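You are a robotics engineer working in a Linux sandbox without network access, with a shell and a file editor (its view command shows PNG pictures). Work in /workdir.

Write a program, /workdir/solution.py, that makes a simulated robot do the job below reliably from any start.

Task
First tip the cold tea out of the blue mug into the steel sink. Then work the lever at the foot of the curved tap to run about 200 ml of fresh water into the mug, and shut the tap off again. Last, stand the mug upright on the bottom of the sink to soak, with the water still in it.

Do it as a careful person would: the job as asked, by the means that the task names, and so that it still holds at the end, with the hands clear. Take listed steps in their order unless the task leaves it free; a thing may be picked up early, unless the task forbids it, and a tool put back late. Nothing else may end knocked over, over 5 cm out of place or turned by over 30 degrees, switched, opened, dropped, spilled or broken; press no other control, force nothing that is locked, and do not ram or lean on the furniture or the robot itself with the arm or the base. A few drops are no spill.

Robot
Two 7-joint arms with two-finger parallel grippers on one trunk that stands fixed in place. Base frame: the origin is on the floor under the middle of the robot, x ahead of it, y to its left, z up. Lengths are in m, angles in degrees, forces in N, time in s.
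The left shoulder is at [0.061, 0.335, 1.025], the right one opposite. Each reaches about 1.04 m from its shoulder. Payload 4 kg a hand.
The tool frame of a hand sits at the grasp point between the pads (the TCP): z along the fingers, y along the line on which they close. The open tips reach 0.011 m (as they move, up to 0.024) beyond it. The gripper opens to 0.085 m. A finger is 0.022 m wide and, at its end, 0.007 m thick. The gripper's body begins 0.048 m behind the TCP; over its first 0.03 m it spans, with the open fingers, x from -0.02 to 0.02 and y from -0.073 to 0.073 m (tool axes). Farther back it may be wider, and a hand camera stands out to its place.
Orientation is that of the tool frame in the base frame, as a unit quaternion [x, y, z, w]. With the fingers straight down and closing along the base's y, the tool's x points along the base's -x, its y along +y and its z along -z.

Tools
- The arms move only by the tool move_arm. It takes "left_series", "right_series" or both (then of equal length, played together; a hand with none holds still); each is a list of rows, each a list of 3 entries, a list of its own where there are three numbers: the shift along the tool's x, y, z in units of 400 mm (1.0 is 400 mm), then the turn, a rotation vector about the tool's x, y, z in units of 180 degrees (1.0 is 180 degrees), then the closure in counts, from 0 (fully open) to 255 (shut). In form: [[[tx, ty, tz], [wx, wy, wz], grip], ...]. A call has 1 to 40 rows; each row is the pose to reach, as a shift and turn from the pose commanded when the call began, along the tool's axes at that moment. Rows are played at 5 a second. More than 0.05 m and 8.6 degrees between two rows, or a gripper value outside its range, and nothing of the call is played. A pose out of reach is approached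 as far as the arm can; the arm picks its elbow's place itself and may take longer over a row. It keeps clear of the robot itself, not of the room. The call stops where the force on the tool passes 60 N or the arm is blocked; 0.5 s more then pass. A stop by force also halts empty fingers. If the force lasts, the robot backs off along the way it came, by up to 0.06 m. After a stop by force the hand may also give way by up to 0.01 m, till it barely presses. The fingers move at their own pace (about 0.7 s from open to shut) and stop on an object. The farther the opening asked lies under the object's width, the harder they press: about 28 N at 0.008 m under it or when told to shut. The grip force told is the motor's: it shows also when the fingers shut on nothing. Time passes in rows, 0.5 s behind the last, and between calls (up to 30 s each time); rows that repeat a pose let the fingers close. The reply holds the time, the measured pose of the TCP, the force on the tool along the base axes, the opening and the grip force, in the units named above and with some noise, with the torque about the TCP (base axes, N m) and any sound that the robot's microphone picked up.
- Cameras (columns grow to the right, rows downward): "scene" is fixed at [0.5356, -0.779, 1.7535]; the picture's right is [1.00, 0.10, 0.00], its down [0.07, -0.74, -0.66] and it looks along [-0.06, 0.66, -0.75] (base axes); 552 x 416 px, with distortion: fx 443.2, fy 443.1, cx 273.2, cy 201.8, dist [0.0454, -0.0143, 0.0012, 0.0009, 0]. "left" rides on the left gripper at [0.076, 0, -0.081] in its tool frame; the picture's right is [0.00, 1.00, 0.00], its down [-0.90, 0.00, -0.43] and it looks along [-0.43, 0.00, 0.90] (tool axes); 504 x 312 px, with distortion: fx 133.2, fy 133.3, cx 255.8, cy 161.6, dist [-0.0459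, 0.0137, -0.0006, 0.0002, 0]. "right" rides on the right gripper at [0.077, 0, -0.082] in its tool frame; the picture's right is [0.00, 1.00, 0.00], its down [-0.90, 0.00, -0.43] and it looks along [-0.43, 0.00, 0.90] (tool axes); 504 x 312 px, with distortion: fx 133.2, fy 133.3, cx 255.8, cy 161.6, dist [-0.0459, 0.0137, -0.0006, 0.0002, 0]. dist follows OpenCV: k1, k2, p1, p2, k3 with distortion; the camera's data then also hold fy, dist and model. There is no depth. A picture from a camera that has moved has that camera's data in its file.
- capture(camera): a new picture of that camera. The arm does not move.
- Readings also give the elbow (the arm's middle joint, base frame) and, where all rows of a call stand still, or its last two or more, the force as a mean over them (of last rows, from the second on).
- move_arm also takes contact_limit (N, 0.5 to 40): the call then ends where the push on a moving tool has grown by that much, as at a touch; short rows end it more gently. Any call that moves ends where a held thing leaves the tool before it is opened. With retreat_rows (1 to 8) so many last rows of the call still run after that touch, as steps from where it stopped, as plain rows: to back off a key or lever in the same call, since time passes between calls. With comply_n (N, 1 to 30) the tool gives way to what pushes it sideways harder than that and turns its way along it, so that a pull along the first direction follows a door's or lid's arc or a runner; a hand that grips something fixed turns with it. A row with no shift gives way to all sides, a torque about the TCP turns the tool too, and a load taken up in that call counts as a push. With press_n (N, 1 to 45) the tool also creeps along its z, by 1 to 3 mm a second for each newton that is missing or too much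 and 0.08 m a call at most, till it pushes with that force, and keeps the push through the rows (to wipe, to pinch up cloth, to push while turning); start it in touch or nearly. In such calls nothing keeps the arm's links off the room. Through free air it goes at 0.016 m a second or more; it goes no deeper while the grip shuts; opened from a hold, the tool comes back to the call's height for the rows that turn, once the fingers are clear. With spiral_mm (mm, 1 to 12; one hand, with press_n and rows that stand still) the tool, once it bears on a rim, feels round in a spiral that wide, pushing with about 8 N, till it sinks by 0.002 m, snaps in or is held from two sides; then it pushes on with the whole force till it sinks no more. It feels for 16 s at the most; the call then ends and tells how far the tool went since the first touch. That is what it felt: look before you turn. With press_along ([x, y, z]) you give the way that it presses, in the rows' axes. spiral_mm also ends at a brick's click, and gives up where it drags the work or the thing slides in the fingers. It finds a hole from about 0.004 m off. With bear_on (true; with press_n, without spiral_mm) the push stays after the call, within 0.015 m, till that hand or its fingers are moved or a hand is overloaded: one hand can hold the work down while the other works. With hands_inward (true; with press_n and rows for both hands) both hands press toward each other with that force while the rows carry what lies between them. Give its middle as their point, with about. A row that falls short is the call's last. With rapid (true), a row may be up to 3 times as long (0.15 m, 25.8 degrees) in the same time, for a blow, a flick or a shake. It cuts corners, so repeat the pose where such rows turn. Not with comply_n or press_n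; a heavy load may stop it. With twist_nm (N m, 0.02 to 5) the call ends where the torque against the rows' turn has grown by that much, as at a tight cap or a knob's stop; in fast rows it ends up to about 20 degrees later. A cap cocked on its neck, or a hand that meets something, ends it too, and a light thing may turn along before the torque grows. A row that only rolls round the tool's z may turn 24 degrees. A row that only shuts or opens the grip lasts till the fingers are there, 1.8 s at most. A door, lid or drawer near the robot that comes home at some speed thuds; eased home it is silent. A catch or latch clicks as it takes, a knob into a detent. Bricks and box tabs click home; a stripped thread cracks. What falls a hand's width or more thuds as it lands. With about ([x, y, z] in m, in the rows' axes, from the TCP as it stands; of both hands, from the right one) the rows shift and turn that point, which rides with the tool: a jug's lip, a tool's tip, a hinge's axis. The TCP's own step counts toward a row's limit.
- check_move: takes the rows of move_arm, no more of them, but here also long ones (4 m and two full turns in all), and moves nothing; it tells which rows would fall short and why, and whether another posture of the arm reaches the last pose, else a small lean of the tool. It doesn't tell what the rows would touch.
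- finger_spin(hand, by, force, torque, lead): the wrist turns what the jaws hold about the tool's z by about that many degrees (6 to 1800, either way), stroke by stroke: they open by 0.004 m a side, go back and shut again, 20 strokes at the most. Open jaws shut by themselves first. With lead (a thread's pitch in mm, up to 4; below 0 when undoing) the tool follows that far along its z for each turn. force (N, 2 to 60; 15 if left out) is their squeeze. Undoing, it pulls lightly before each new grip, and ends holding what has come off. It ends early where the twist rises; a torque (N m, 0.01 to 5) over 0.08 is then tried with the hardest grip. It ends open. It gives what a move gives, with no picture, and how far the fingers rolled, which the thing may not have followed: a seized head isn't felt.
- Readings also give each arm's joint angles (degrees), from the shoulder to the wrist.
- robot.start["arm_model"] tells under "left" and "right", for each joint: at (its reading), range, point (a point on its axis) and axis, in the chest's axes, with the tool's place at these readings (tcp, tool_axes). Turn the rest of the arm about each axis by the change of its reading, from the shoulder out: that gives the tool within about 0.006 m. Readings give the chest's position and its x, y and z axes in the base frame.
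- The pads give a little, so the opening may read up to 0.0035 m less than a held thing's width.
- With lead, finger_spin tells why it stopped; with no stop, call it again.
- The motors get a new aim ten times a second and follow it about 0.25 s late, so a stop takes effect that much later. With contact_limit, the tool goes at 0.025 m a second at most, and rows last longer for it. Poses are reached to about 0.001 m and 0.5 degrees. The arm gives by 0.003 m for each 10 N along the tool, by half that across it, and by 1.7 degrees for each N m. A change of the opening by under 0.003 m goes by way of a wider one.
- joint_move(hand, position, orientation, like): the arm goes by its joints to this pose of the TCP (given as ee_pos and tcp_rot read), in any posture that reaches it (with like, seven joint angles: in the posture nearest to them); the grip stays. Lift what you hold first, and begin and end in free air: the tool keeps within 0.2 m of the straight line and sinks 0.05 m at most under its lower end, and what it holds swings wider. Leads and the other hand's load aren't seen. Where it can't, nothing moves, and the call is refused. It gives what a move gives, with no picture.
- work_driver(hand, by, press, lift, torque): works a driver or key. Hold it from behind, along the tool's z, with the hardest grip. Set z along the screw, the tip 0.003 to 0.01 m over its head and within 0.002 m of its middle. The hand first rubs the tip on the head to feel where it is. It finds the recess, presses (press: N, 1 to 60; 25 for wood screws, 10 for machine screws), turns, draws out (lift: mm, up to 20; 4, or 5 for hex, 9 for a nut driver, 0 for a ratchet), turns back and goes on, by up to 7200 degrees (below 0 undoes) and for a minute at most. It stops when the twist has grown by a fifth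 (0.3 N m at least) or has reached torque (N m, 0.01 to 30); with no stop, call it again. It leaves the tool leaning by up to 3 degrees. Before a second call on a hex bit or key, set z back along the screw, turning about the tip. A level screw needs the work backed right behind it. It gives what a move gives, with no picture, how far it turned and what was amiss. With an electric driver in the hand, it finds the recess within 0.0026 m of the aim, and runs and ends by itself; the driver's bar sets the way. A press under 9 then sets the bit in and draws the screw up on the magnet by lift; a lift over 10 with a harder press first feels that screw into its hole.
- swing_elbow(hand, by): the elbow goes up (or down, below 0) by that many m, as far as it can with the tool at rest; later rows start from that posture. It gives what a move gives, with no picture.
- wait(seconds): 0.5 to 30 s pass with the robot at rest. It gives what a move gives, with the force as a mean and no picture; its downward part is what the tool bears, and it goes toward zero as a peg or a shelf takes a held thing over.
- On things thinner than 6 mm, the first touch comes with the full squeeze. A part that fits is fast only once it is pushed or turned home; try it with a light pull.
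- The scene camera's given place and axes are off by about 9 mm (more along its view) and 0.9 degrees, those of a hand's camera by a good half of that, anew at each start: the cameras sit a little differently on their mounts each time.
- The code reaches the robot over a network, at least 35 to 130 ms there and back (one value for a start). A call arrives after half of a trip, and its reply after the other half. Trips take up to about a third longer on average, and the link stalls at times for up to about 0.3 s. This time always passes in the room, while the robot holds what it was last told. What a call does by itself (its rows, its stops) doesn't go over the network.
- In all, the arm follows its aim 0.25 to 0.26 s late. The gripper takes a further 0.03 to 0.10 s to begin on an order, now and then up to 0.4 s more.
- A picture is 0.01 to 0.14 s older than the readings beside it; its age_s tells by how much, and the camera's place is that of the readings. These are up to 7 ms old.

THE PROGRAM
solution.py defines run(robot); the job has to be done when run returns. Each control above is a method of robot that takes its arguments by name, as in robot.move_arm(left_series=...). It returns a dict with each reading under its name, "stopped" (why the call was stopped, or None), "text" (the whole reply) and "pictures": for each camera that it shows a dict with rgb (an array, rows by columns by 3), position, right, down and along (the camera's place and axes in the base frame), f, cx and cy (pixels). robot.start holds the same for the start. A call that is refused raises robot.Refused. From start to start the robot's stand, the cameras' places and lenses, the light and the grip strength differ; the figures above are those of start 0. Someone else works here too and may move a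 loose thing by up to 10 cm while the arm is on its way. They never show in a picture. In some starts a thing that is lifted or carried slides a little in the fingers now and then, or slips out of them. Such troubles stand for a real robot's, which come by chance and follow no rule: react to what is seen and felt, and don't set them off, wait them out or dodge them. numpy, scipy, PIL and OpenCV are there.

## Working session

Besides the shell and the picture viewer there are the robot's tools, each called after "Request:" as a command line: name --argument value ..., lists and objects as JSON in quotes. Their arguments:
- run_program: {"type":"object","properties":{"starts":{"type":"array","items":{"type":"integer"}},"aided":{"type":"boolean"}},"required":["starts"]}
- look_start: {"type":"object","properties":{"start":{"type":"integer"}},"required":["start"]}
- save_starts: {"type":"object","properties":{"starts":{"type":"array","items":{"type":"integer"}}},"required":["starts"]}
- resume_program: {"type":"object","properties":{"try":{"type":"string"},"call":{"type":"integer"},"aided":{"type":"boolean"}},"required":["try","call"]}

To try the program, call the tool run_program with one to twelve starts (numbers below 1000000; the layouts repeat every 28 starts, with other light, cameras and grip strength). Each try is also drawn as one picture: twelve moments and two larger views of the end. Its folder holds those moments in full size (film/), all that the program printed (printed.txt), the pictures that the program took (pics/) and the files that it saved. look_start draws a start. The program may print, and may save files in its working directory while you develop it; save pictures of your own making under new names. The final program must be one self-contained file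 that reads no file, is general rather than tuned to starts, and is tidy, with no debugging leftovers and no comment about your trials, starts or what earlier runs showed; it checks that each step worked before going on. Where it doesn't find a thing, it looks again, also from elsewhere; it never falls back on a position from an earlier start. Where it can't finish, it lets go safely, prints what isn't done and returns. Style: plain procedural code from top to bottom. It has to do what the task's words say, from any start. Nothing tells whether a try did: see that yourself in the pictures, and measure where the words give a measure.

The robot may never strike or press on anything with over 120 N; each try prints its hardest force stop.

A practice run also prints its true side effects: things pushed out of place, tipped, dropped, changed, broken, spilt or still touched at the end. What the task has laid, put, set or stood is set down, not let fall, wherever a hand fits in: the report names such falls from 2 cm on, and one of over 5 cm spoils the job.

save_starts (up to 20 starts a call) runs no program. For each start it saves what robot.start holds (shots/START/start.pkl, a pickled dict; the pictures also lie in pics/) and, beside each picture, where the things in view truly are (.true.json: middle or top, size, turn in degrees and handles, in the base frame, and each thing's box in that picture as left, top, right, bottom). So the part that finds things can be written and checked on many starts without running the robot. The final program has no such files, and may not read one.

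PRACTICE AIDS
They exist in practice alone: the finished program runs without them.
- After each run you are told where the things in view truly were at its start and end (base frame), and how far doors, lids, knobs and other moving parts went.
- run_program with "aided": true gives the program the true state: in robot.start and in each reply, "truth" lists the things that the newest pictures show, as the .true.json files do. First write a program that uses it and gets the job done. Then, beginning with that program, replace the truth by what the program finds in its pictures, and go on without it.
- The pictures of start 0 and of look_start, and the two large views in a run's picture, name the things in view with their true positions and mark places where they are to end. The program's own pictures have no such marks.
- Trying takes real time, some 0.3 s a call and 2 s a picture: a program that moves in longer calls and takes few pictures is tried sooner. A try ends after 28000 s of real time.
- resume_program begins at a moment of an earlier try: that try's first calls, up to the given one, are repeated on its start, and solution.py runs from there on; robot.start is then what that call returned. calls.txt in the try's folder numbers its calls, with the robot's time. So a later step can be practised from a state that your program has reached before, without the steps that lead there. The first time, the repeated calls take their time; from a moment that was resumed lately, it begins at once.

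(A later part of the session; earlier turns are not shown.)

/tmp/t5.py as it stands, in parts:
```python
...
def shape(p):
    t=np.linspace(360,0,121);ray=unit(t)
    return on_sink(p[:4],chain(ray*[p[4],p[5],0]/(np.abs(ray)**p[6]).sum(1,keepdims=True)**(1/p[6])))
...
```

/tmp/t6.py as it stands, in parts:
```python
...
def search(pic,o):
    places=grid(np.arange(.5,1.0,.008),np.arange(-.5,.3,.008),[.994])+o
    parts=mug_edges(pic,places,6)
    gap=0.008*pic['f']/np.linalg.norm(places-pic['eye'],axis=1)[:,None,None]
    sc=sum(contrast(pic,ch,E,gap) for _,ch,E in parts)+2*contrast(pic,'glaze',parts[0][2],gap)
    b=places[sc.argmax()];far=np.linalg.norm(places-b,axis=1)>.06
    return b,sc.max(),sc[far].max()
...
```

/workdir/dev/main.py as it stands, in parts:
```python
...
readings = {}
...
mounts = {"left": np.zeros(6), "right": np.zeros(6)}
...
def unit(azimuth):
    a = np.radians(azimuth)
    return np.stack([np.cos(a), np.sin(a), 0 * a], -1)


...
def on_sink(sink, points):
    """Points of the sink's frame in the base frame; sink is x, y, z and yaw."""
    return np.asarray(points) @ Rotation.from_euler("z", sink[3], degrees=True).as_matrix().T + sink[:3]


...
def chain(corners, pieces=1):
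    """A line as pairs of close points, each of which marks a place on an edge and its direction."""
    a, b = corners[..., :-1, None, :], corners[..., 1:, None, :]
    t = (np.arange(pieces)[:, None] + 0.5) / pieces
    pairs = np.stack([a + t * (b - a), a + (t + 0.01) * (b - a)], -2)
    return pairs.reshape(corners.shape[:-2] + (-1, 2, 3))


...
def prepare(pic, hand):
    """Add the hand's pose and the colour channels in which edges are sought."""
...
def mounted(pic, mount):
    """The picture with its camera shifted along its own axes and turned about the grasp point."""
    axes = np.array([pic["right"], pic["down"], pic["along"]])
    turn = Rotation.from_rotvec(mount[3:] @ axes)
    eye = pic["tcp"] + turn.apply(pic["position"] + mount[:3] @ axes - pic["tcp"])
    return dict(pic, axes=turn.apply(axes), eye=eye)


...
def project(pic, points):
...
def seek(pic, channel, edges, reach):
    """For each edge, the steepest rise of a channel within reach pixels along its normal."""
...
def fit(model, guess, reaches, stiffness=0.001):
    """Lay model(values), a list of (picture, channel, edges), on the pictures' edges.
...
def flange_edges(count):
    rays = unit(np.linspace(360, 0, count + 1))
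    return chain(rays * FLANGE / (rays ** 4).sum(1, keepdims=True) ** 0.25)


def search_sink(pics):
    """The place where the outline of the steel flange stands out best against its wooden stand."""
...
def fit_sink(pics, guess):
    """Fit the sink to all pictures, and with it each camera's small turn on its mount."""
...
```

View /workdir/runs/013_start204/film.png

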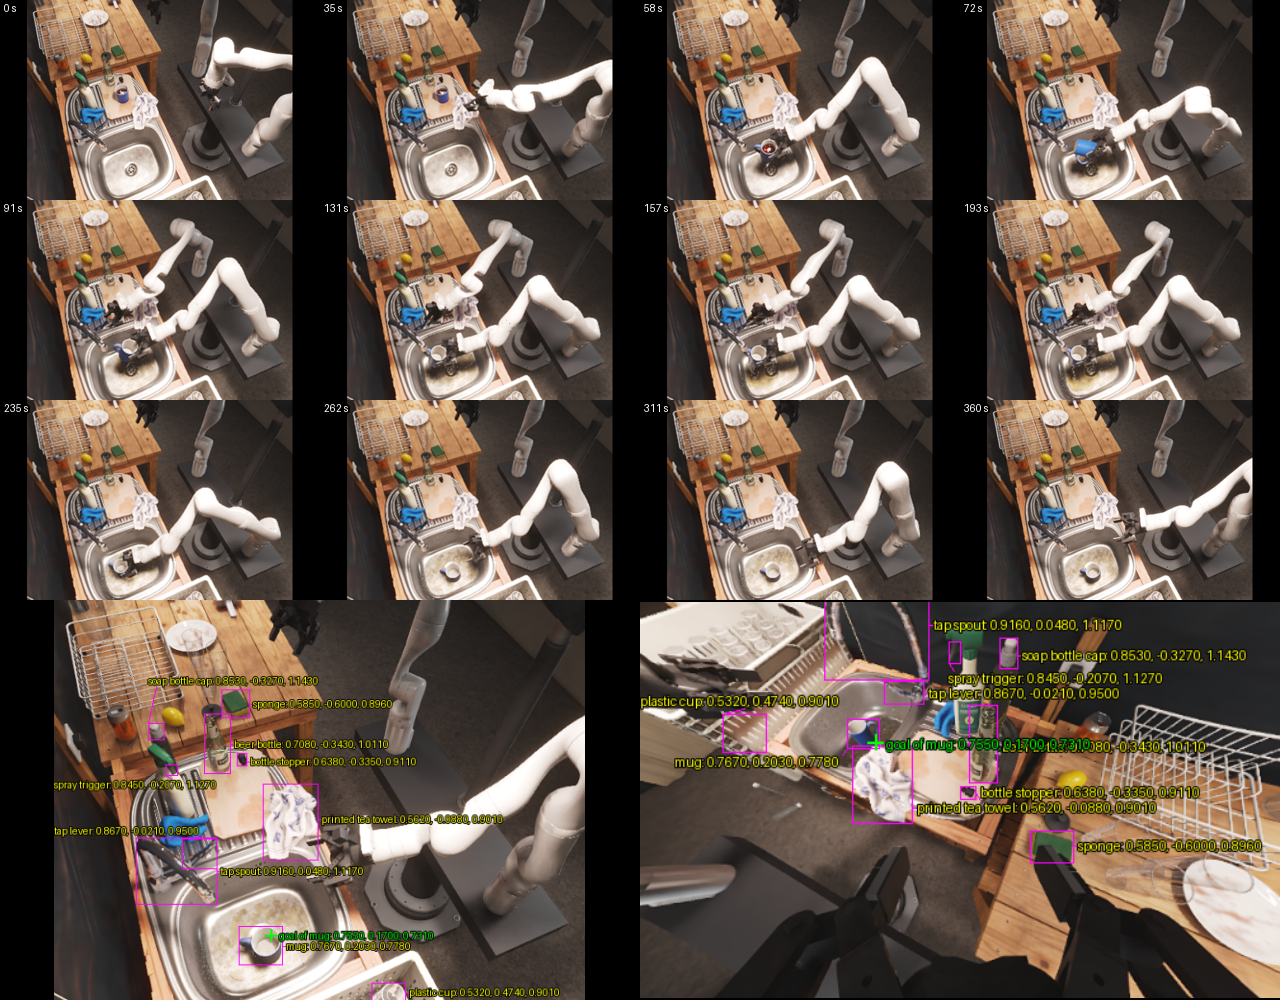

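```bash
cd /workdir && for s in 205 206 210; do echo "== $s"; grep -E "fit ->|find_stream|search_mug|inspect_mug|stopped|left the" runs/013_start$s/log.txt | cut -c1-150 | grep -v "fit -> (\[ *[-0-9. ]\{20,26\}\]" ; grep -E "weigh ->" runs/013_start$s/log.txt | awk '{printf "%s:%s ", $1,$4}'; echo; done; for d in runs/013_start*; do echo -n "${d: -3} "; grep " fit ->" $d/log.txt | sed -n '3,4p' | sed -E 's/.*\(\[ *([^ ]+) +([^ ]+) +([^ ]+) +([^ ]+) .*, ([0-9.]+)\)/\1 \2 \3 \4 m=\5/' | tr '\n' '|'; grep find_stream $d/log.txt | cut -c22-; done
```

```text
== 205
  22.9 fit -> ([ 0.7644 -0.0727  0.8807  0.6764 -0.0079  0.0009  0.0032 -0.0018 -0.0021 -0.0056], 0.7292)
  34.1 fit -> ([ 0.766  -0.074   0.8825  0.8391 -0.005   0.0032  0.      0.0011 -0.0006 -0.005 ], 0.6528)
  34.1 find_stream -> [0.0705 0.1828 0.071 ]
  36.4 search_mug -> [ 0.6687 -0.2555  0.9935]
  47.6 #23 move_arm left [0.6678, -0.248, 1.0437] F [0.0, -0.7, 0.7] M [-0.04, -0.01, 0.04] 0.0001 [40, 47, 10, 59, 122, -36, -115] stopped in row 6 (
  60.1 search_mug -> [ 0.6687 -0.2555  0.9935]
  75.3 inspect_mug -> ([ 0.0229 -0.0001 -0.012 ], True)
  82.2 inspect_mug -> ([ 0.0234  0.0002 -0.0123], True)
 100.7 fit -> ([0.756 0.099 0.986], 0.7917)
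 100.7 inspect_mug -> ([ 0.0231 -0.     -0.0121], False)
 115.8 inspect_mug -> ([ 0.023  -0.     -0.0121], False)
 158.4 #71 move_arm right [0.8003, -0.0649, 1.014] F [0.3, 3.8, -0.6] M [0.03, -0.02, 0.05] 0.0225 [23, 45, -12, 65, 55, 42, -63] stopped in row 8 (ri
 191.6 #80 move_arm left [0.8198, 0.1091, 0.8001] F [0.7, -0.2, -3.3] M [0.04, 0.05, 0.01] 0.0767 [29, 60, 18, 86, 10, -19, -27] stopped in row 27 (le
95.1:295.8 138.3:306. 141.8:318.24 144.4:327.42 147.0:369.24 149.6:392.7 152.1:418.2 154.7:469.2 157.4:472.26 161.6:510. 170.2:507.96 178.7:526.32 
== 206
  23.2 fit -> ([ 0.7978 -0.0284  0.8981  4.2006 -0.0091  0.0253  0.006  -0.0097  0.0022 -0.0066], 0.5)
  36.2 fit -> ([ 0.8029 -0.0184  0.8964  4.2398  0.001   0.0099  0.0023  0.0118 -0.0154 -0.0061], 0.4)
  36.2 find_stream -> None
  47.4 fit -> ([ 0.7965 -0.0262  0.9042  4.0988 -0.0068  0.0261  0.0039 -0.0076  0.002  -0.0028], 0.4708)
  58.3 fit -> ([ 0.8183 -0.0236  0.8814  1.682  -0.0072  0.0046 -0.0081  0.0024 -0.0128  0.0056], 0.5167)
  70.4 fit -> ([ 0.8161 -0.0218  0.8807  1.4503 -0.0101  0.0004 -0.0039 -0.0001 -0.0165  0.0052], 0.525)
  70.4 find_stream -> [0.0721 0.1838 0.071 ]
  72.8 search_mug -> [ 0.7207 -0.2042  0.9917]
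  86.2 inspect_mug -> ([ 0.0243 -0.001  -0.0112], True)
  93.4 inspect_mug -> ([ 0.0247 -0.0004 -0.0118], True)
 112.4 inspect_mug -> ([ 0.0248 -0.0004 -0.0117], False)
 127.0 inspect_mug -> ([ 0.0247 -0.0005 -0.012 ], False)
 168.9 #68 move_arm right [0.8496, -0.0149, 1.0154] F [-2.4, -2.6, 1.5] M [-0.01, -0.03, 0.23] 0.0225 [30, 55, -3, 42, 40, 48, -50] stopped in row 8 (
 203.2 #77 move_arm left [0.8698, 0.1614, 0.7994] F [0.6, 0.3, -3.0] M [0.02, -0.04, -0.01] 0.0769 [19, 63, 13, 78, 20, -14, -31] stopped in row 27 (l
106.9:294.78 149.8:304.98 153.4:324.36 156.0:329.46 158.6:383.52 161.2:397.8 163.8:434.52 166.4:465.12 167.9:477.36 172.1:515.1 180.7:521.22 189.3:506.94 
== 210
  22.9 fit -> ([ 0.7639 -0.0231  0.8785  1.115   0.0038  0.0061  0.0068  0.0025  0.0087 -0.0003], 0.775)
  33.8 fit -> ([ 0.7664 -0.0232  0.8823  1.0886  0.0121  0.0067  0.0081  0.0076  0.0089  0.0022], 0.6639)
  33.8 find_stream -> [0.0721 0.1838 0.071 ]
  36.3 search_mug -> [ 0.6637 -0.1992  0.9933]
  49.5 inspect_mug -> ([ 0.0194 -0.0002 -0.0087], True)
  56.7 inspect_mug -> ([ 0.0168 -0.0005 -0.0072], True)
  75.3 inspect_mug -> ([ 0.0211 -0.0008 -0.0079], False)
  90.4 inspect_mug -> ([ 0.021  -0.0009 -0.0078], False)
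 128.7 #52 move_arm right [0.801, -0.0147, 1.0144] F [-0.9, -0.6, -0.1] M [0.16, 0.01, 0.11] 0.0226 [28, 49, -12, 57, 54, 47, -63] stopped in row 8 (r
 156.0 #60 move_arm right [0.8007, -0.0148, 1.0146] F [0.0, -1.4, 0.4] M [0.17, 0.0, 0.06] 0.0226 [28, 49, -12, 56, 52, 48, -60] stopped in row 9 (rig
 189.4 #69 move_arm left [0.8188, 0.1602, 0.811] F [-0.2, 0.3, -2.4] M [-0.03, 0.06, 0.0] 0.0772 [22, 58, 14, 90, 13, -21, -24] stopped in row 24 (lef
69.8:298.86 112.9:297.84 116.4:310.08 119.0:349.86 121.5:378.42 124.1:416.16 126.7:452.88 127.8:465.12 132.0:490.62 140.6:468.18 149.2:484.5 152.7:485.52 155.3:496.74 159.5:529.38 168.1:508.98 176.7:508.98 
200 0.8133 -0.0223 0.878 1.0788 m=0.7333|0.8155 -0.0225 0.8819 0.9866 m=0.6583| [0.0705 0.1828 0.071 ]
201 0.7641 -0.0233 0.8789 0.951 m=0.7583|0.7655 -0.0233 0.8812 0.8522 m=0.675| [0.0705 0.1828 0.071 ]
202 0.7654 -0.0755 0.8808 0.7997 m=0.7542|0.7664 -0.0756 0.8825 0.7969 m=0.6722| [0.0705 0.1828 0.071 ]
203 0.8138 -0.0236 0.8784 0.6241 m=0.7708|0.8161 -0.0245 0.8829 0.7305 m=0.6667| [0.0705 0.1828 0.071 ]
204 0.7483 -0.0261 0.8902 4.0117 m=0.5375|0.7535 -0.0229 0.895 3.2152 m=0.4278| [0.0497 0.1674 0.071 ]
205 0.7644 -0.0727 0.8807 0.6764 m=0.7292|0.766 -0.074 0.8825 0.8391 m=0.6528| [0.0705 0.1828 0.071 ]
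206 0.7978 -0.0284 0.8981 4.2006 m=0.5|0.8029 -0.0184 0.8964 4.2398 m=0.4| None
 [0.0721 0.1838 0.071 ]
207 0.7658 -0.0234 0.8798 1.0839 m=0.6958|0.7671 -0.0237 0.8815 1.1049 m=0.6222| [0.0737 0.1848 0.071 ]
208 0.7651 -0.0738 0.8811 0.9258 m=0.7875|0.7665 -0.0741 0.883 0.9589 m=0.6972| [0.0721 0.1838 0.071 ]
209 0.8162 -0.0335 0.8843 2.2749 m=0.6125|0.8169 -0.0232 0.8819 0.8813 m=0.625| [0.0721 0.1838 0.071 ]
210 0.7639 -0.0231 0.8785 1.115 m=0.775|0.7664 -0.0232 0.8823 1.0886 m=0.6639| [0.0721 0.1838 0.071 ]
211 0.767 -0.0744 0.882 1.2531 m=0.5958|0.7673 -0.0739 0.8827 1.0453 m=0.5694| [0.0721 0.1838 0.071 ]
```

```bash
cd /workdir && cat > dev/harness.py <<'E'
import sys,glob,pickle,re,json,numpy as np
sys.path.insert(0,'/workdir/dev')
import main as M
from PIL import Image,ImageDraw
np.set_printoptions(suppress=True,precision=4,linewidth=170)
def prep(p):
    M.readings[p['hand']+'_ee_pos']=p['tcp'];M.readings[p['hand']+'_tcp_rot']=p['rotation'].as_quat()
    return M.prepare(p,p['hand'])
def load(d,n=3):
    P=[prep(p) for p in pickle.load(open(d+'/pics.pkl','rb'))[:n]]
    f=[np.array(re.search(r'\[(.*)\]',l).group(1).split(),float) for l in open(d+'/log.txt') if ' fit ->' in l]
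    return P,f
def runs(): return [d for d in sorted(glob.glob('/workdir/runs/*_start*')) if int(d.split('/')[-1][:3])>=9 and glob.glob(d+'/pics.pkl')]
def true_sink(d):
    g=[l for l in open(d+'/log.txt') if 'grasp_mug ->' in l][0]
    x,y=[float(t) for t in re.search(r'\[(.*?)\]',g).group(1).split()[:2]]
    return np.array([.7677+.05*(x>.695),-.0732+.05*(y>-.222),.8832,.84])
def draw(pic,sets,scale=2,img=None):
    im=Image.fromarray(pic['rgb'] if img is None else img).convert('RGB').resize((504*scale,312*scale),Image.BICUBIC);D=ImageDraw.Draw(im)
    for pts,c in sets:
        for u,v in (M.project(pic,pts)+.5)*scale: D.ellipse([u-1,v-1,u+1,v+1],fill=c)
    return im
E
cat > /tmp/t10.py <<'E'
from harness import *
W=Image.new('RGB',(1500,1200))
for r,s in enumerate((204,206,211)):
    d=f'/workdir/runs/013_start{s}';P,f=load(d);T=true_sink(d)
    M.mounts['left']=np.r_[f[0],0,0,0];M.mounts['right']=np.r_[f[1],0,0,0]
    g=M.search_sink(P[:2]);print(s,T,np.array(g))
    print(M.fit_sink(P[:2],T),M.mounts)
    M.mounts['left']=np.r_[f[0],0,0,0];M.mounts['right']=np.r_[f[1],0,0,0]
    for c,p in enumerate(P[:2]):
        p=M.mounted(p,M.mounts[p['hand']]);e=M.flange_edges(120)[:,0]
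        im=draw(p,[(M.on_sink(T,e),'lime'),(M.on_sink(np.array(g),e),'red')],3)
        u,v=M.project(p,T[:3])*3
        W.paste(im.crop((u-375,v-200,u+375,v+200)),(c*750,r*400))
W.save('/tmp/v.png')
E
PYTHONPATH=dev python3 /tmp/t10.py
```

```text
Traceback (most recent call last):
  File "/tmp/t10.py", line 1, in <module>
    from harness import *
  File "/workdir/dev/harness.py", line 3, in <module>
    import main as M
  File "/workdir/dev/main.py", line 7, in <module>
    import cv2
ModuleNotFoundError: No module named 'cv2'
```

View /tmp/v.png

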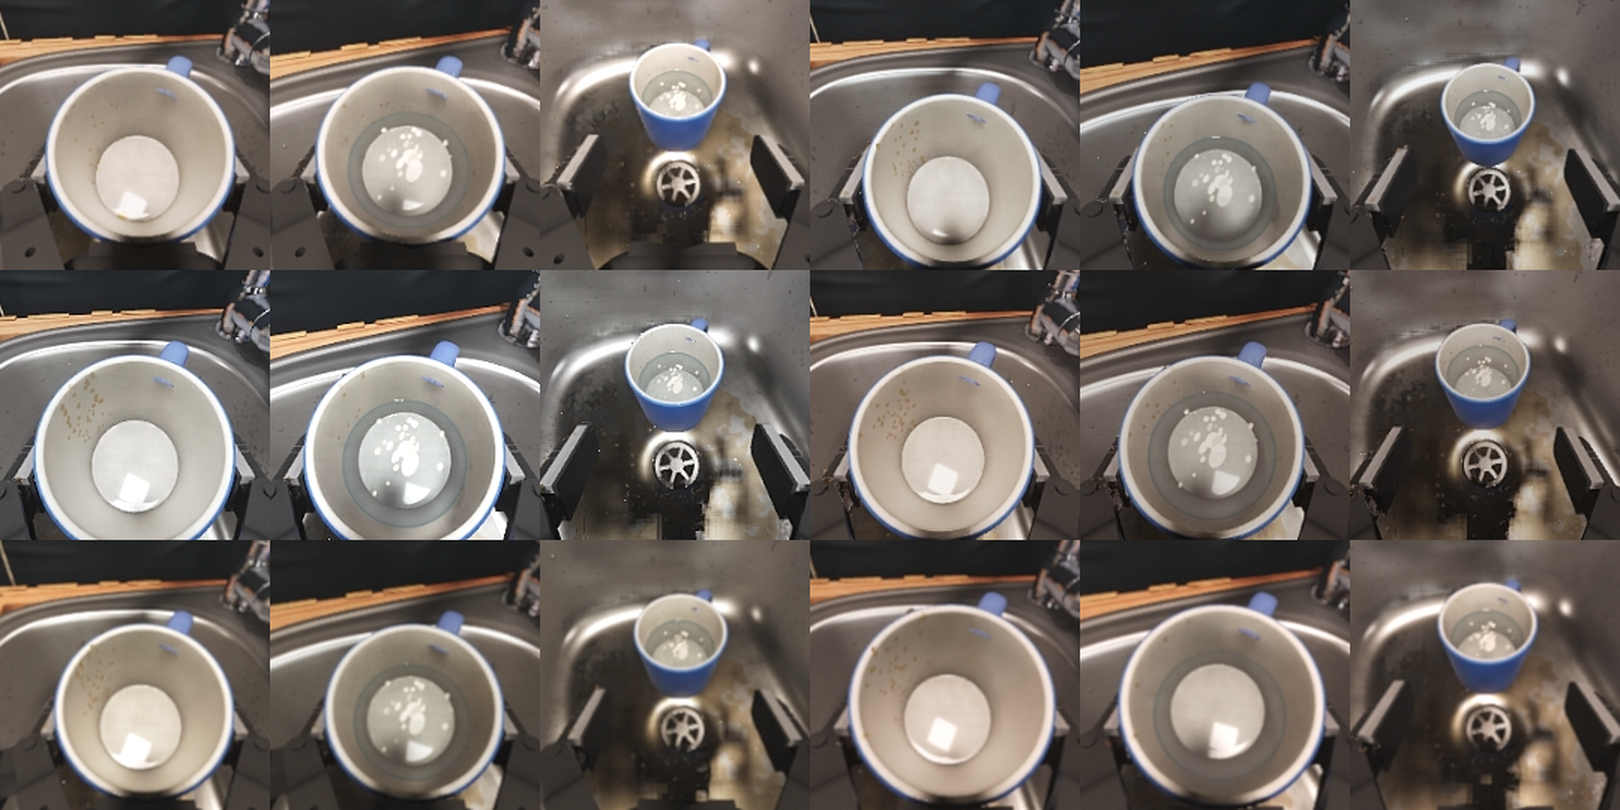

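```bash
cd /workdir && nproc && cp /tmp/t10.py dev/t10.py && python3 dev/t10.py
```

```text
2
204 [ 0.7677 -0.0232  0.8832  0.84  ] [ 0.76 -0.03  0.88  4.  ]
(array([ 0.7637, -0.0184,  0.892 ,  1.0134]), np.float64(0.5333333333333333)) {'left': array([ 0.0045, -0.0078,  0.0061,  0.0107,  0.0155,  0.0097]), 'right': array([-0.0043, -0.0017,  0.0078,  0.0181, -0.0061, -0.0011])}
206 [ 0.8177 -0.0232  0.8832  0.84  ] [ 0.805 -0.03   0.9    4.   ]
(array([ 0.8172, -0.0343,  0.8877,  2.4736]), np.float64(0.525)) {'left': array([-0.002 ,  0.0002,  0.0046, -0.0035,  0.0166, -0.0081]), 'right': array([ 0.003 ,  0.0021, -0.0025,  0.0057,  0.0012,  0.0229])}
211 [ 0.7677 -0.0732  0.8832  0.84  ] [ 0.775 -0.075  0.88   0.   ]
(array([ 0.767 , -0.0745,  0.8821,  1.2599]), np.float64(0.5958333333333333)) {'left': array([ 0.0067, -0.0056,  0.0049, -0.0129,  0.    , -0.001 ]), 'right': array([ 0.0046,  0.0072,  0.005 , -0.0017,  0.0059, -0.0032])}
```

View /tmp/v.png

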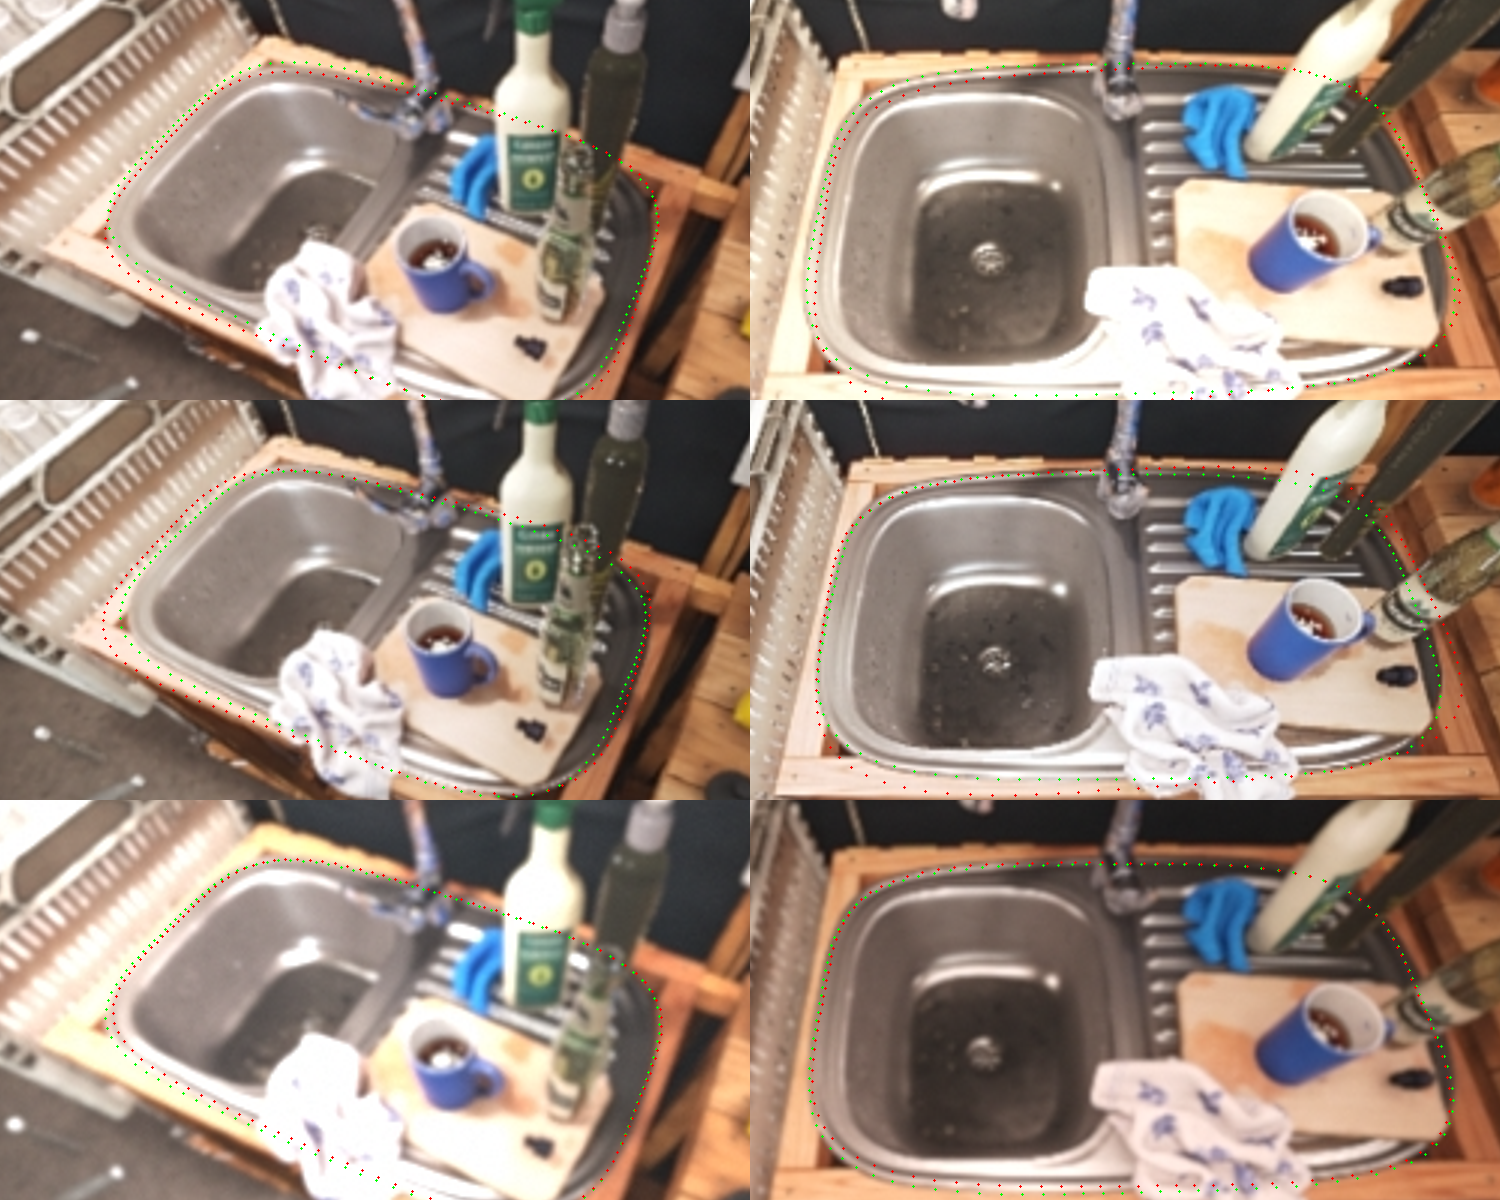

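```bash
cd /workdir && cat > dev/t11.py <<'E'
from harness import *
import cv2
W=Image.new('RGB',(1500,1200))
for r,s in enumerate((204,206,211)):
    d=f'/workdir/runs/013_start{s}';P,f=load(d);T=true_sink(d)
    M.mounts['left']=np.r_[f[0],0,0,0];M.mounts['right']=np.r_[f[1],0,0,0]
    for c,p in enumerate(P[:2]):
        p=M.mounted(p,M.mounts[p['hand']]);e=M.flange_edges(40)[:,0]
        img=cv2.applyColorMap((p['brown']*255).astype('uint8'),cv2.COLORMAP_TURBO)[...,::-1].copy()
        im=draw(p,[(M.on_sink(T,e),'white')],3,img)
        u,v=M.project(p,T[:3])*3
        W.paste(im.crop((u-375,v-170,u+375,v+230)),(c*750,r*400))
W.save('/tmp/v.png')
E
python3 dev/t11.py
```

```text
(no output)
```

View /tmp/v.png

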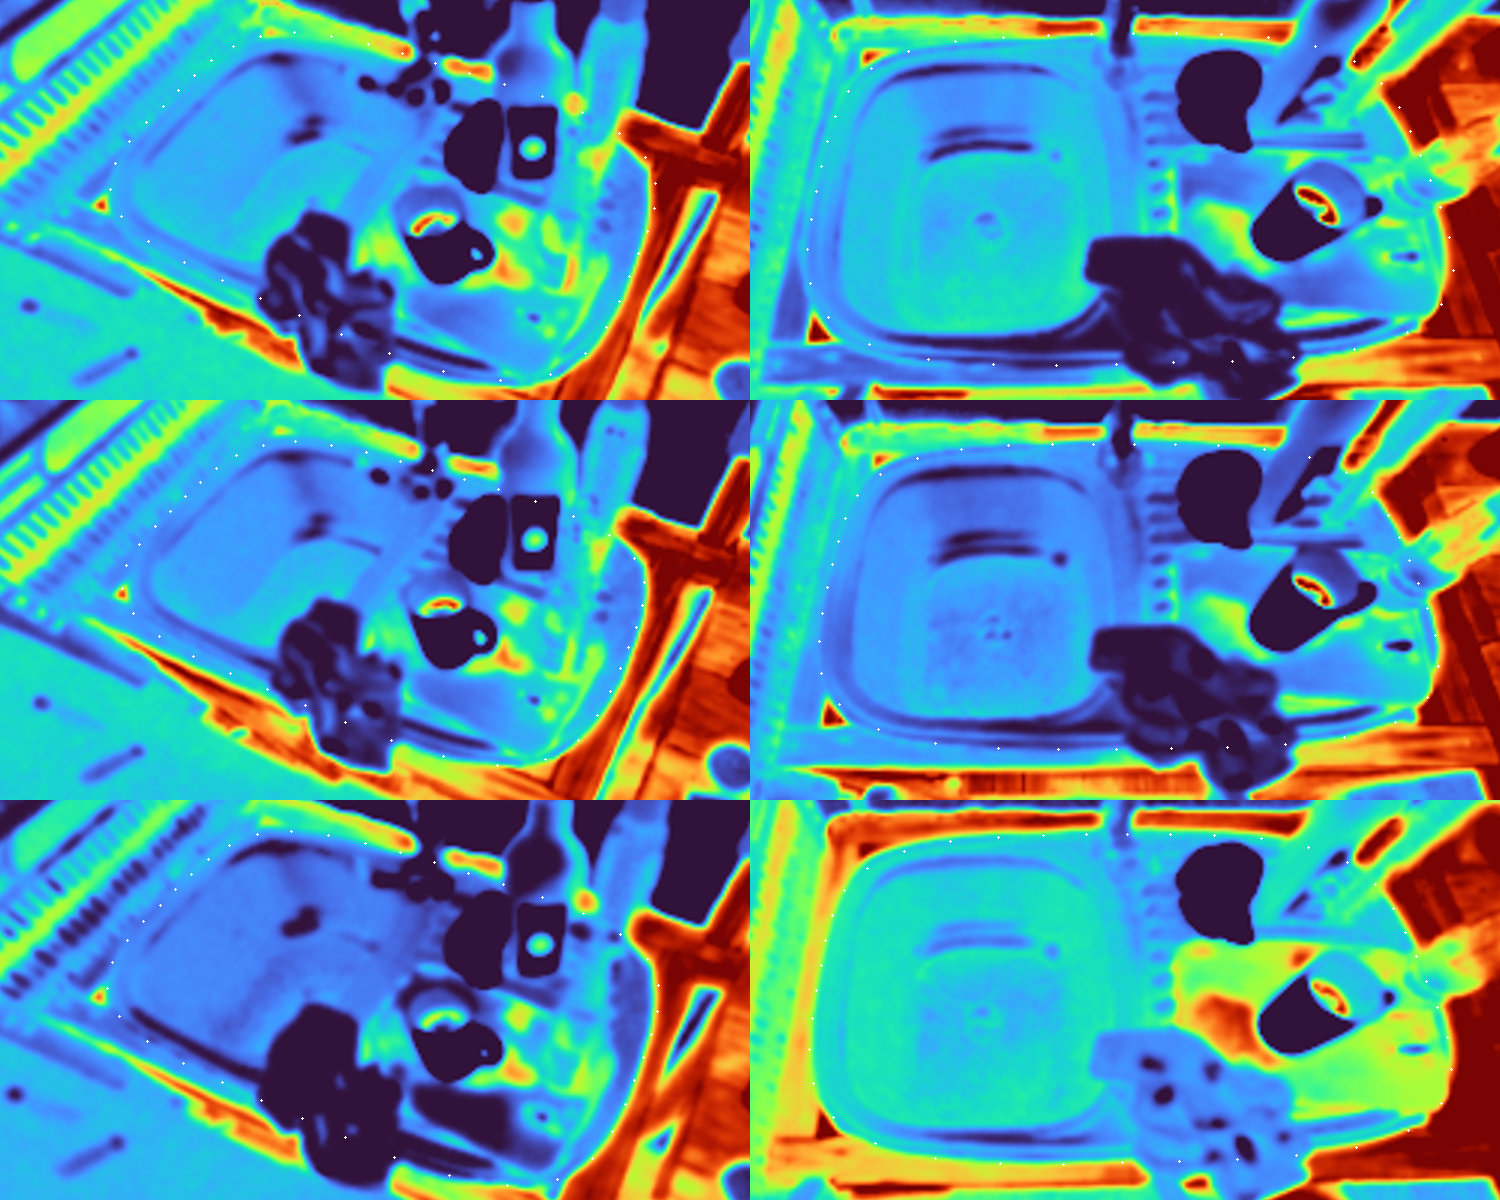

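```bash
cd /workdir && cat > dev/t12.py <<'E'
from harness import *
import cv2
def chans(rgb):
    r,g,b=np.moveaxis(cv2.GaussianBlur(rgb.astype('float32'),(0,0),.7),2,0)
    return r,g,b
C={
'abs':lambda r,g,b:np.clip((r-b)/70,0,1),
'abs2':lambda r,g,b:np.clip((r-1.1*b+10)/60,0,1),
'mix':lambda r,g,b:np.clip(4*(r-b)/(r+g+b+60)+np.clip((r-170)/85,0,1)*np.clip((r-b)/30,0,1)*.6,0,1),
'red':lambda r,g,b:np.clip((1.3*r-b-30)/110,0,1),
}
rows=[]
for s in (204,206,211):
    d=f'/workdir/runs/013_start{s}';P,f=load(d);T=true_sink(d)
    M.mounts['left']=np.r_[f[0],0,0,0];M.mounts['right']=np.r_[f[1],0,0,0]
    p=P[0 if s==211 else 1];p=M.mounted(p,M.mounts[p['hand']]);u,v=M.project(p,T[:3]).astype(int)
    rows.append(np.hstack([cv2.applyColorMap((c(*chans(p['rgb']))*255).astype('uint8'),cv2.COLORMAP_TURBO)[v-57:v+80,u-125:u+125,::-1] for c in C.values()]))
    print(p['rgb'][v+30,u-118:u-85:2].tolist())
a=np.vstack(rows);Image.fromarray(a).resize((1700,int(a.shape[0]*1.7)),Image.BICUBIC).save('/tmp/v.png')
E
python3 dev/t12.py
```

```text
[[214, 183, 156], [188, 157, 133], [216, 186, 158], [255, 250, 221], [255, 251, 224], [247, 226, 200], [248, 230, 212], [245, 231, 214], [222, 207, 187], [250, 235, 218], [234, 222, 205], [250, 235, 220], [190, 170, 155], [171, 151, 136], [167, 148, 133], [157, 138, 122], [160, 142, 128]]
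[[210, 191, 171], [206, 187, 167], [198, 178, 161], [194, 171, 151], [195, 168, 146], [249, 226, 208], [249, 229, 215], [248, 227, 212], [206, 188, 174], [206, 194, 183], [202, 191, 180], [205, 195, 185], [203, 191, 183], [208, 194, 187], [151, 135, 127], [156, 140, 131], [149, 132, 124]]
[[129, 113, 103], [131, 113, 103], [131, 114, 104], [131, 115, 105], [127, 114, 105], [142, 130, 122], [168, 158, 148], [203, 194, 183], [220, 212, 200], [227, 219, 207], [227, 218, 204], [222, 210, 196], [216, 202, 188], [202, 188, 174], [198, 181, 168], [219, 200, 186], [244, 222, 206]]
```

View /tmp/v.png

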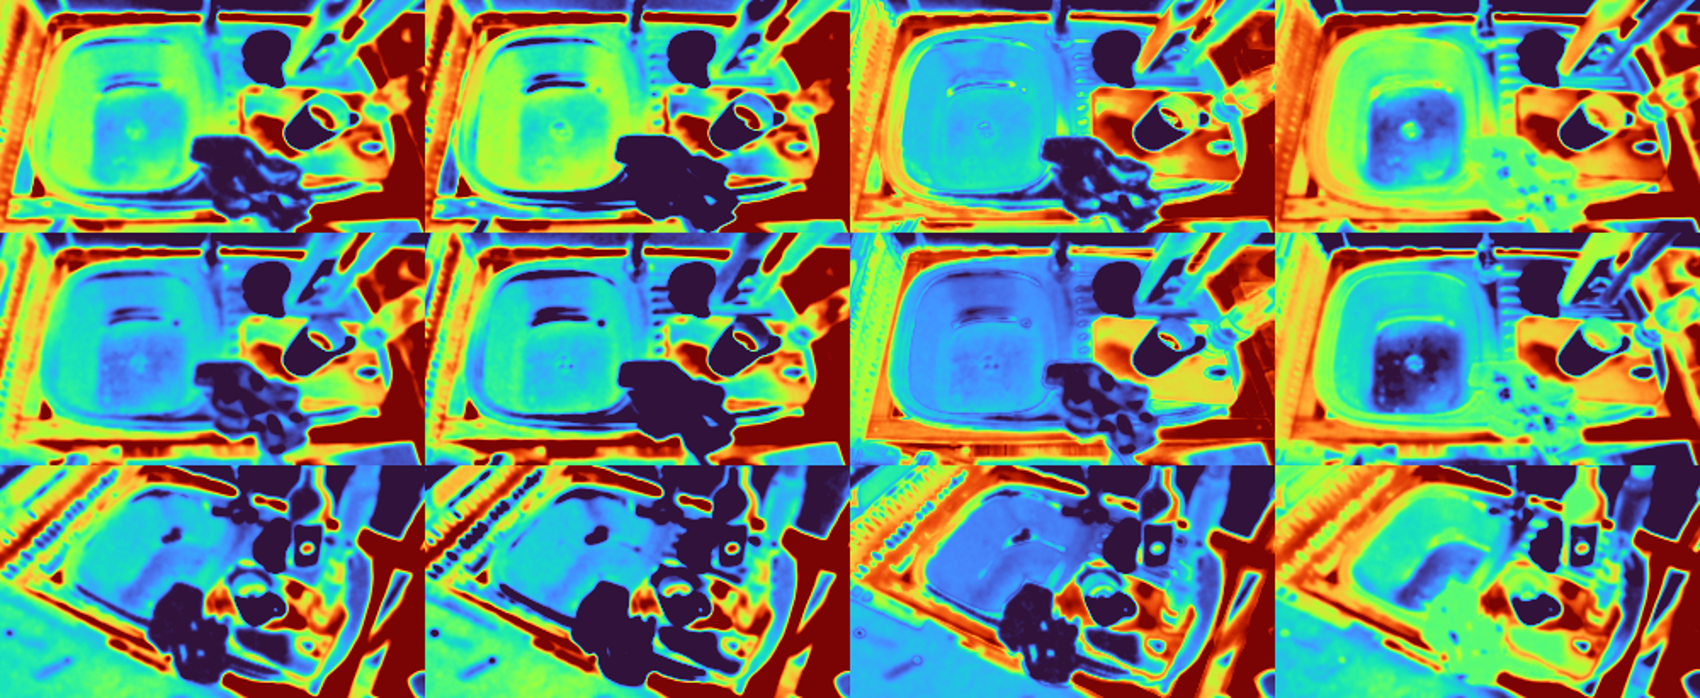

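```bash
cd /workdir && cat > dev/cache.py <<'E'
from harness import *
R=[]
for d in runs():
    try:
        P=pickle.load(open(d+'/pics.pkl','rb'))[:3]
        f=[np.array(re.search(r'\[(.*)\]',l).group(1).split(),float) for l in open(d+'/log.txt') if ' fit ->' in l]
        m=[float(re.search(r', ([0-9.]+)\)$',l.strip()).group(1)) for l in open(d+'/log.txt') if ' fit ->' in l]
        R.append(dict(name=d.split('_start')[1],P=P,f=f[:4],m=m[:4],T=true_sink(d)))
    except Exception as e: print(d,e)
pickle.dump(R,open('/tmp/R.pkl','wb'));print(len(R),[(r['name'],round(r['m'][3],2)) for r in R])
E
python3 dev/cache.py; cat > dev/t13.py <<'E'
from harness import *
import cv2
R=[r for r in pickle.load(open('/tmp/R.pkl','rb')) if r['m'][3]>.62]
xs=np.arange(.28,-.28,-.0012);ys=np.arange(.44,-.16,-.0012)
G=np.stack(np.meshgrid(xs,ys,[0],indexing='ij'),-1)[:,:,0]
out=[]
for k in range(3):
    A=[];
    for r in R:
        v=r['f'][3];mt={'left':np.r_[r['f'][0],v[4:7]],'right':np.r_[r['f'][1],v[7:]]}
        p=prep(r['P'][k]);p=M.mounted(p,mt[p['hand']])
        uv=M.project(p,M.on_sink(v[:4],G)).astype('float32')
        A.append(cv2.remap(p['rgb'],uv[...,0],uv[...,1],cv2.INTER_CUBIC).astype('float32'))
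    a=np.mean(A,0);L=np.log(a.max(2)+25);g=np.hypot(*np.gradient(L))
    out.append(np.vstack([a,np.repeat(np.clip(g*4000,0,255)[...,None],3,2)]))
Image.fromarray(np.hstack(out).astype('uint8')).save('/tmp/v.png')
E
python3 dev/t13.py
```

```text
/workdir/runs/009_start1 list index out of range
/workdir/runs/010_start30 list index out of range
/workdir/runs/010_start31 list index out of range
/workdir/runs/010_start32 list index out of range
/workdir/runs/010_start33 list index out of range
/workdir/runs/010_start34 list index out of range
/workdir/runs/010_start35 list index out of range
/workdir/runs/010_start36 list index out of range
/workdir/runs/010_start37 list index out of range
27 [('38', 0.66), ('39', 0.67), ('40', 0.66), ('100', 0.64), ('101', 0.67), ('102', 0.68), ('103', 0.68), ('104', 0.69), ('105', 0.69), ('106', 0.66), ('107', 0.69), ('108', 0.67), ('109', 0.67), ('110', 0.66), ('111', 0.67), ('200', 0.66), ('201', 0.68), ('202', 0.67), ('203', 0.67), ('204', 0.43), ('205', 0.65), ('206', 0.4), ('207', 0.62), ('208', 0.7), ('209', 0.62), ('210', 0.66), ('211', 0.57)]
```

View /tmp/v.png

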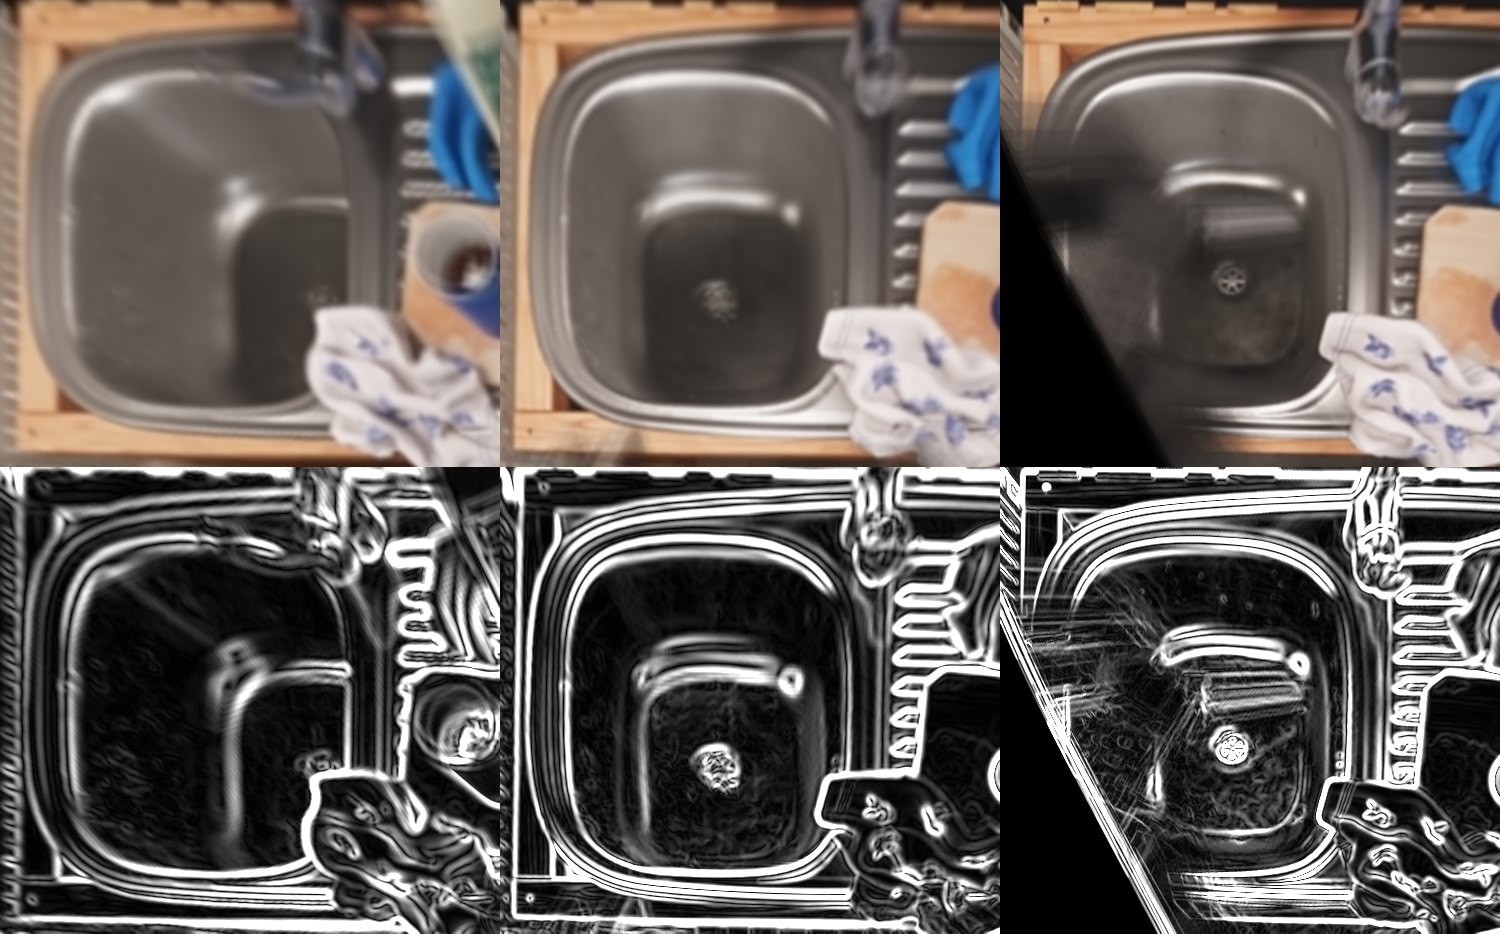

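```bash
cd /workdir && sed -i "s/    g=\[l for l in open(d+'\/log.txt') if 'grasp_mug ->' in l\]\[0\]/    g=[l for l in open(d+'\/log.txt') if 'search_mug -> [' in l][0]/; s/(y>-.222)/(y>-.228)/" dev/harness.py && python3 dev/cache.py | cut -c1-300 && cat > dev/t14.py <<'E'
from harness import *
R=[r for r in pickle.load(open('/tmp/R.pkl','rb')) if r['m'][3]>.62][::2]
V=[]
for r in R:
    v=r['f'][3];mt={'left':np.r_[r['f'][0],v[4:7]],'right':np.r_[r['f'][1],v[7:]]}
    V+=[(M.mounted(prep(p),mt[p['hand']]),v[:4]) for p in r['P']]
def lip(p,count=80):
    rays=M.unit(np.linspace(360,0,count+1))
    return M.chain(p[:3]+rays*np.r_[p[3:5],0]/(np.abs(rays)**p[5]).sum(1,keepdims=True)**(1/p[5]))
for stiff in (.001,1e5):
  p,q=M.fit(lambda p:[(v,'white',M.on_sink(s,lip(p))) for v,s in V],[-.008,.19,-.008,.195,.162,4],(4,3,2,2),np.array([.001]*5+[stiff]));print(p,q)
W=Image.new('RGB',(1512,624))
for k in range(3):
    v,s=V[9+k];e=M.on_sink(s,lip(p));uv,n,fo=M.seek(v,'white',e,2)
    im=draw(v,[(e[fo,0],'lime'),(e[~fo,0],'red')],3);u,w=M.project(v,M.on_sink(s,p[:3]))*3
    W.paste(im.crop((u-252,w-312,u+252,w+312)),(k*504,0))
W.save('/tmp/v.png')
E
python3 dev/t14.py
```

```text
36 [('1', 0.66), ('30', 0.66), ('31', 0.63), ('32', 0.66), ('33', 0.68), ('34', 0.66), ('35', 0.67), ('36', 0.68), ('37', 0.69), ('38', 0.66), ('39', 0.67), ('40', 0.66), ('100', 0.64), ('101', 0.67), ('102', 0.68), ('103', 0.68), ('104', 0.69), ('105', 0.69), ('106', 0.66), ('107', 0.69), ('108', 0
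[-0.0128  0.1903 -0.0026  0.1936  0.1698  3.4966] 0.7009803921568627
[-0.0113  0.1903 -0.0042  0.1929  0.1696  4.    ] 0.6431372549019608
```

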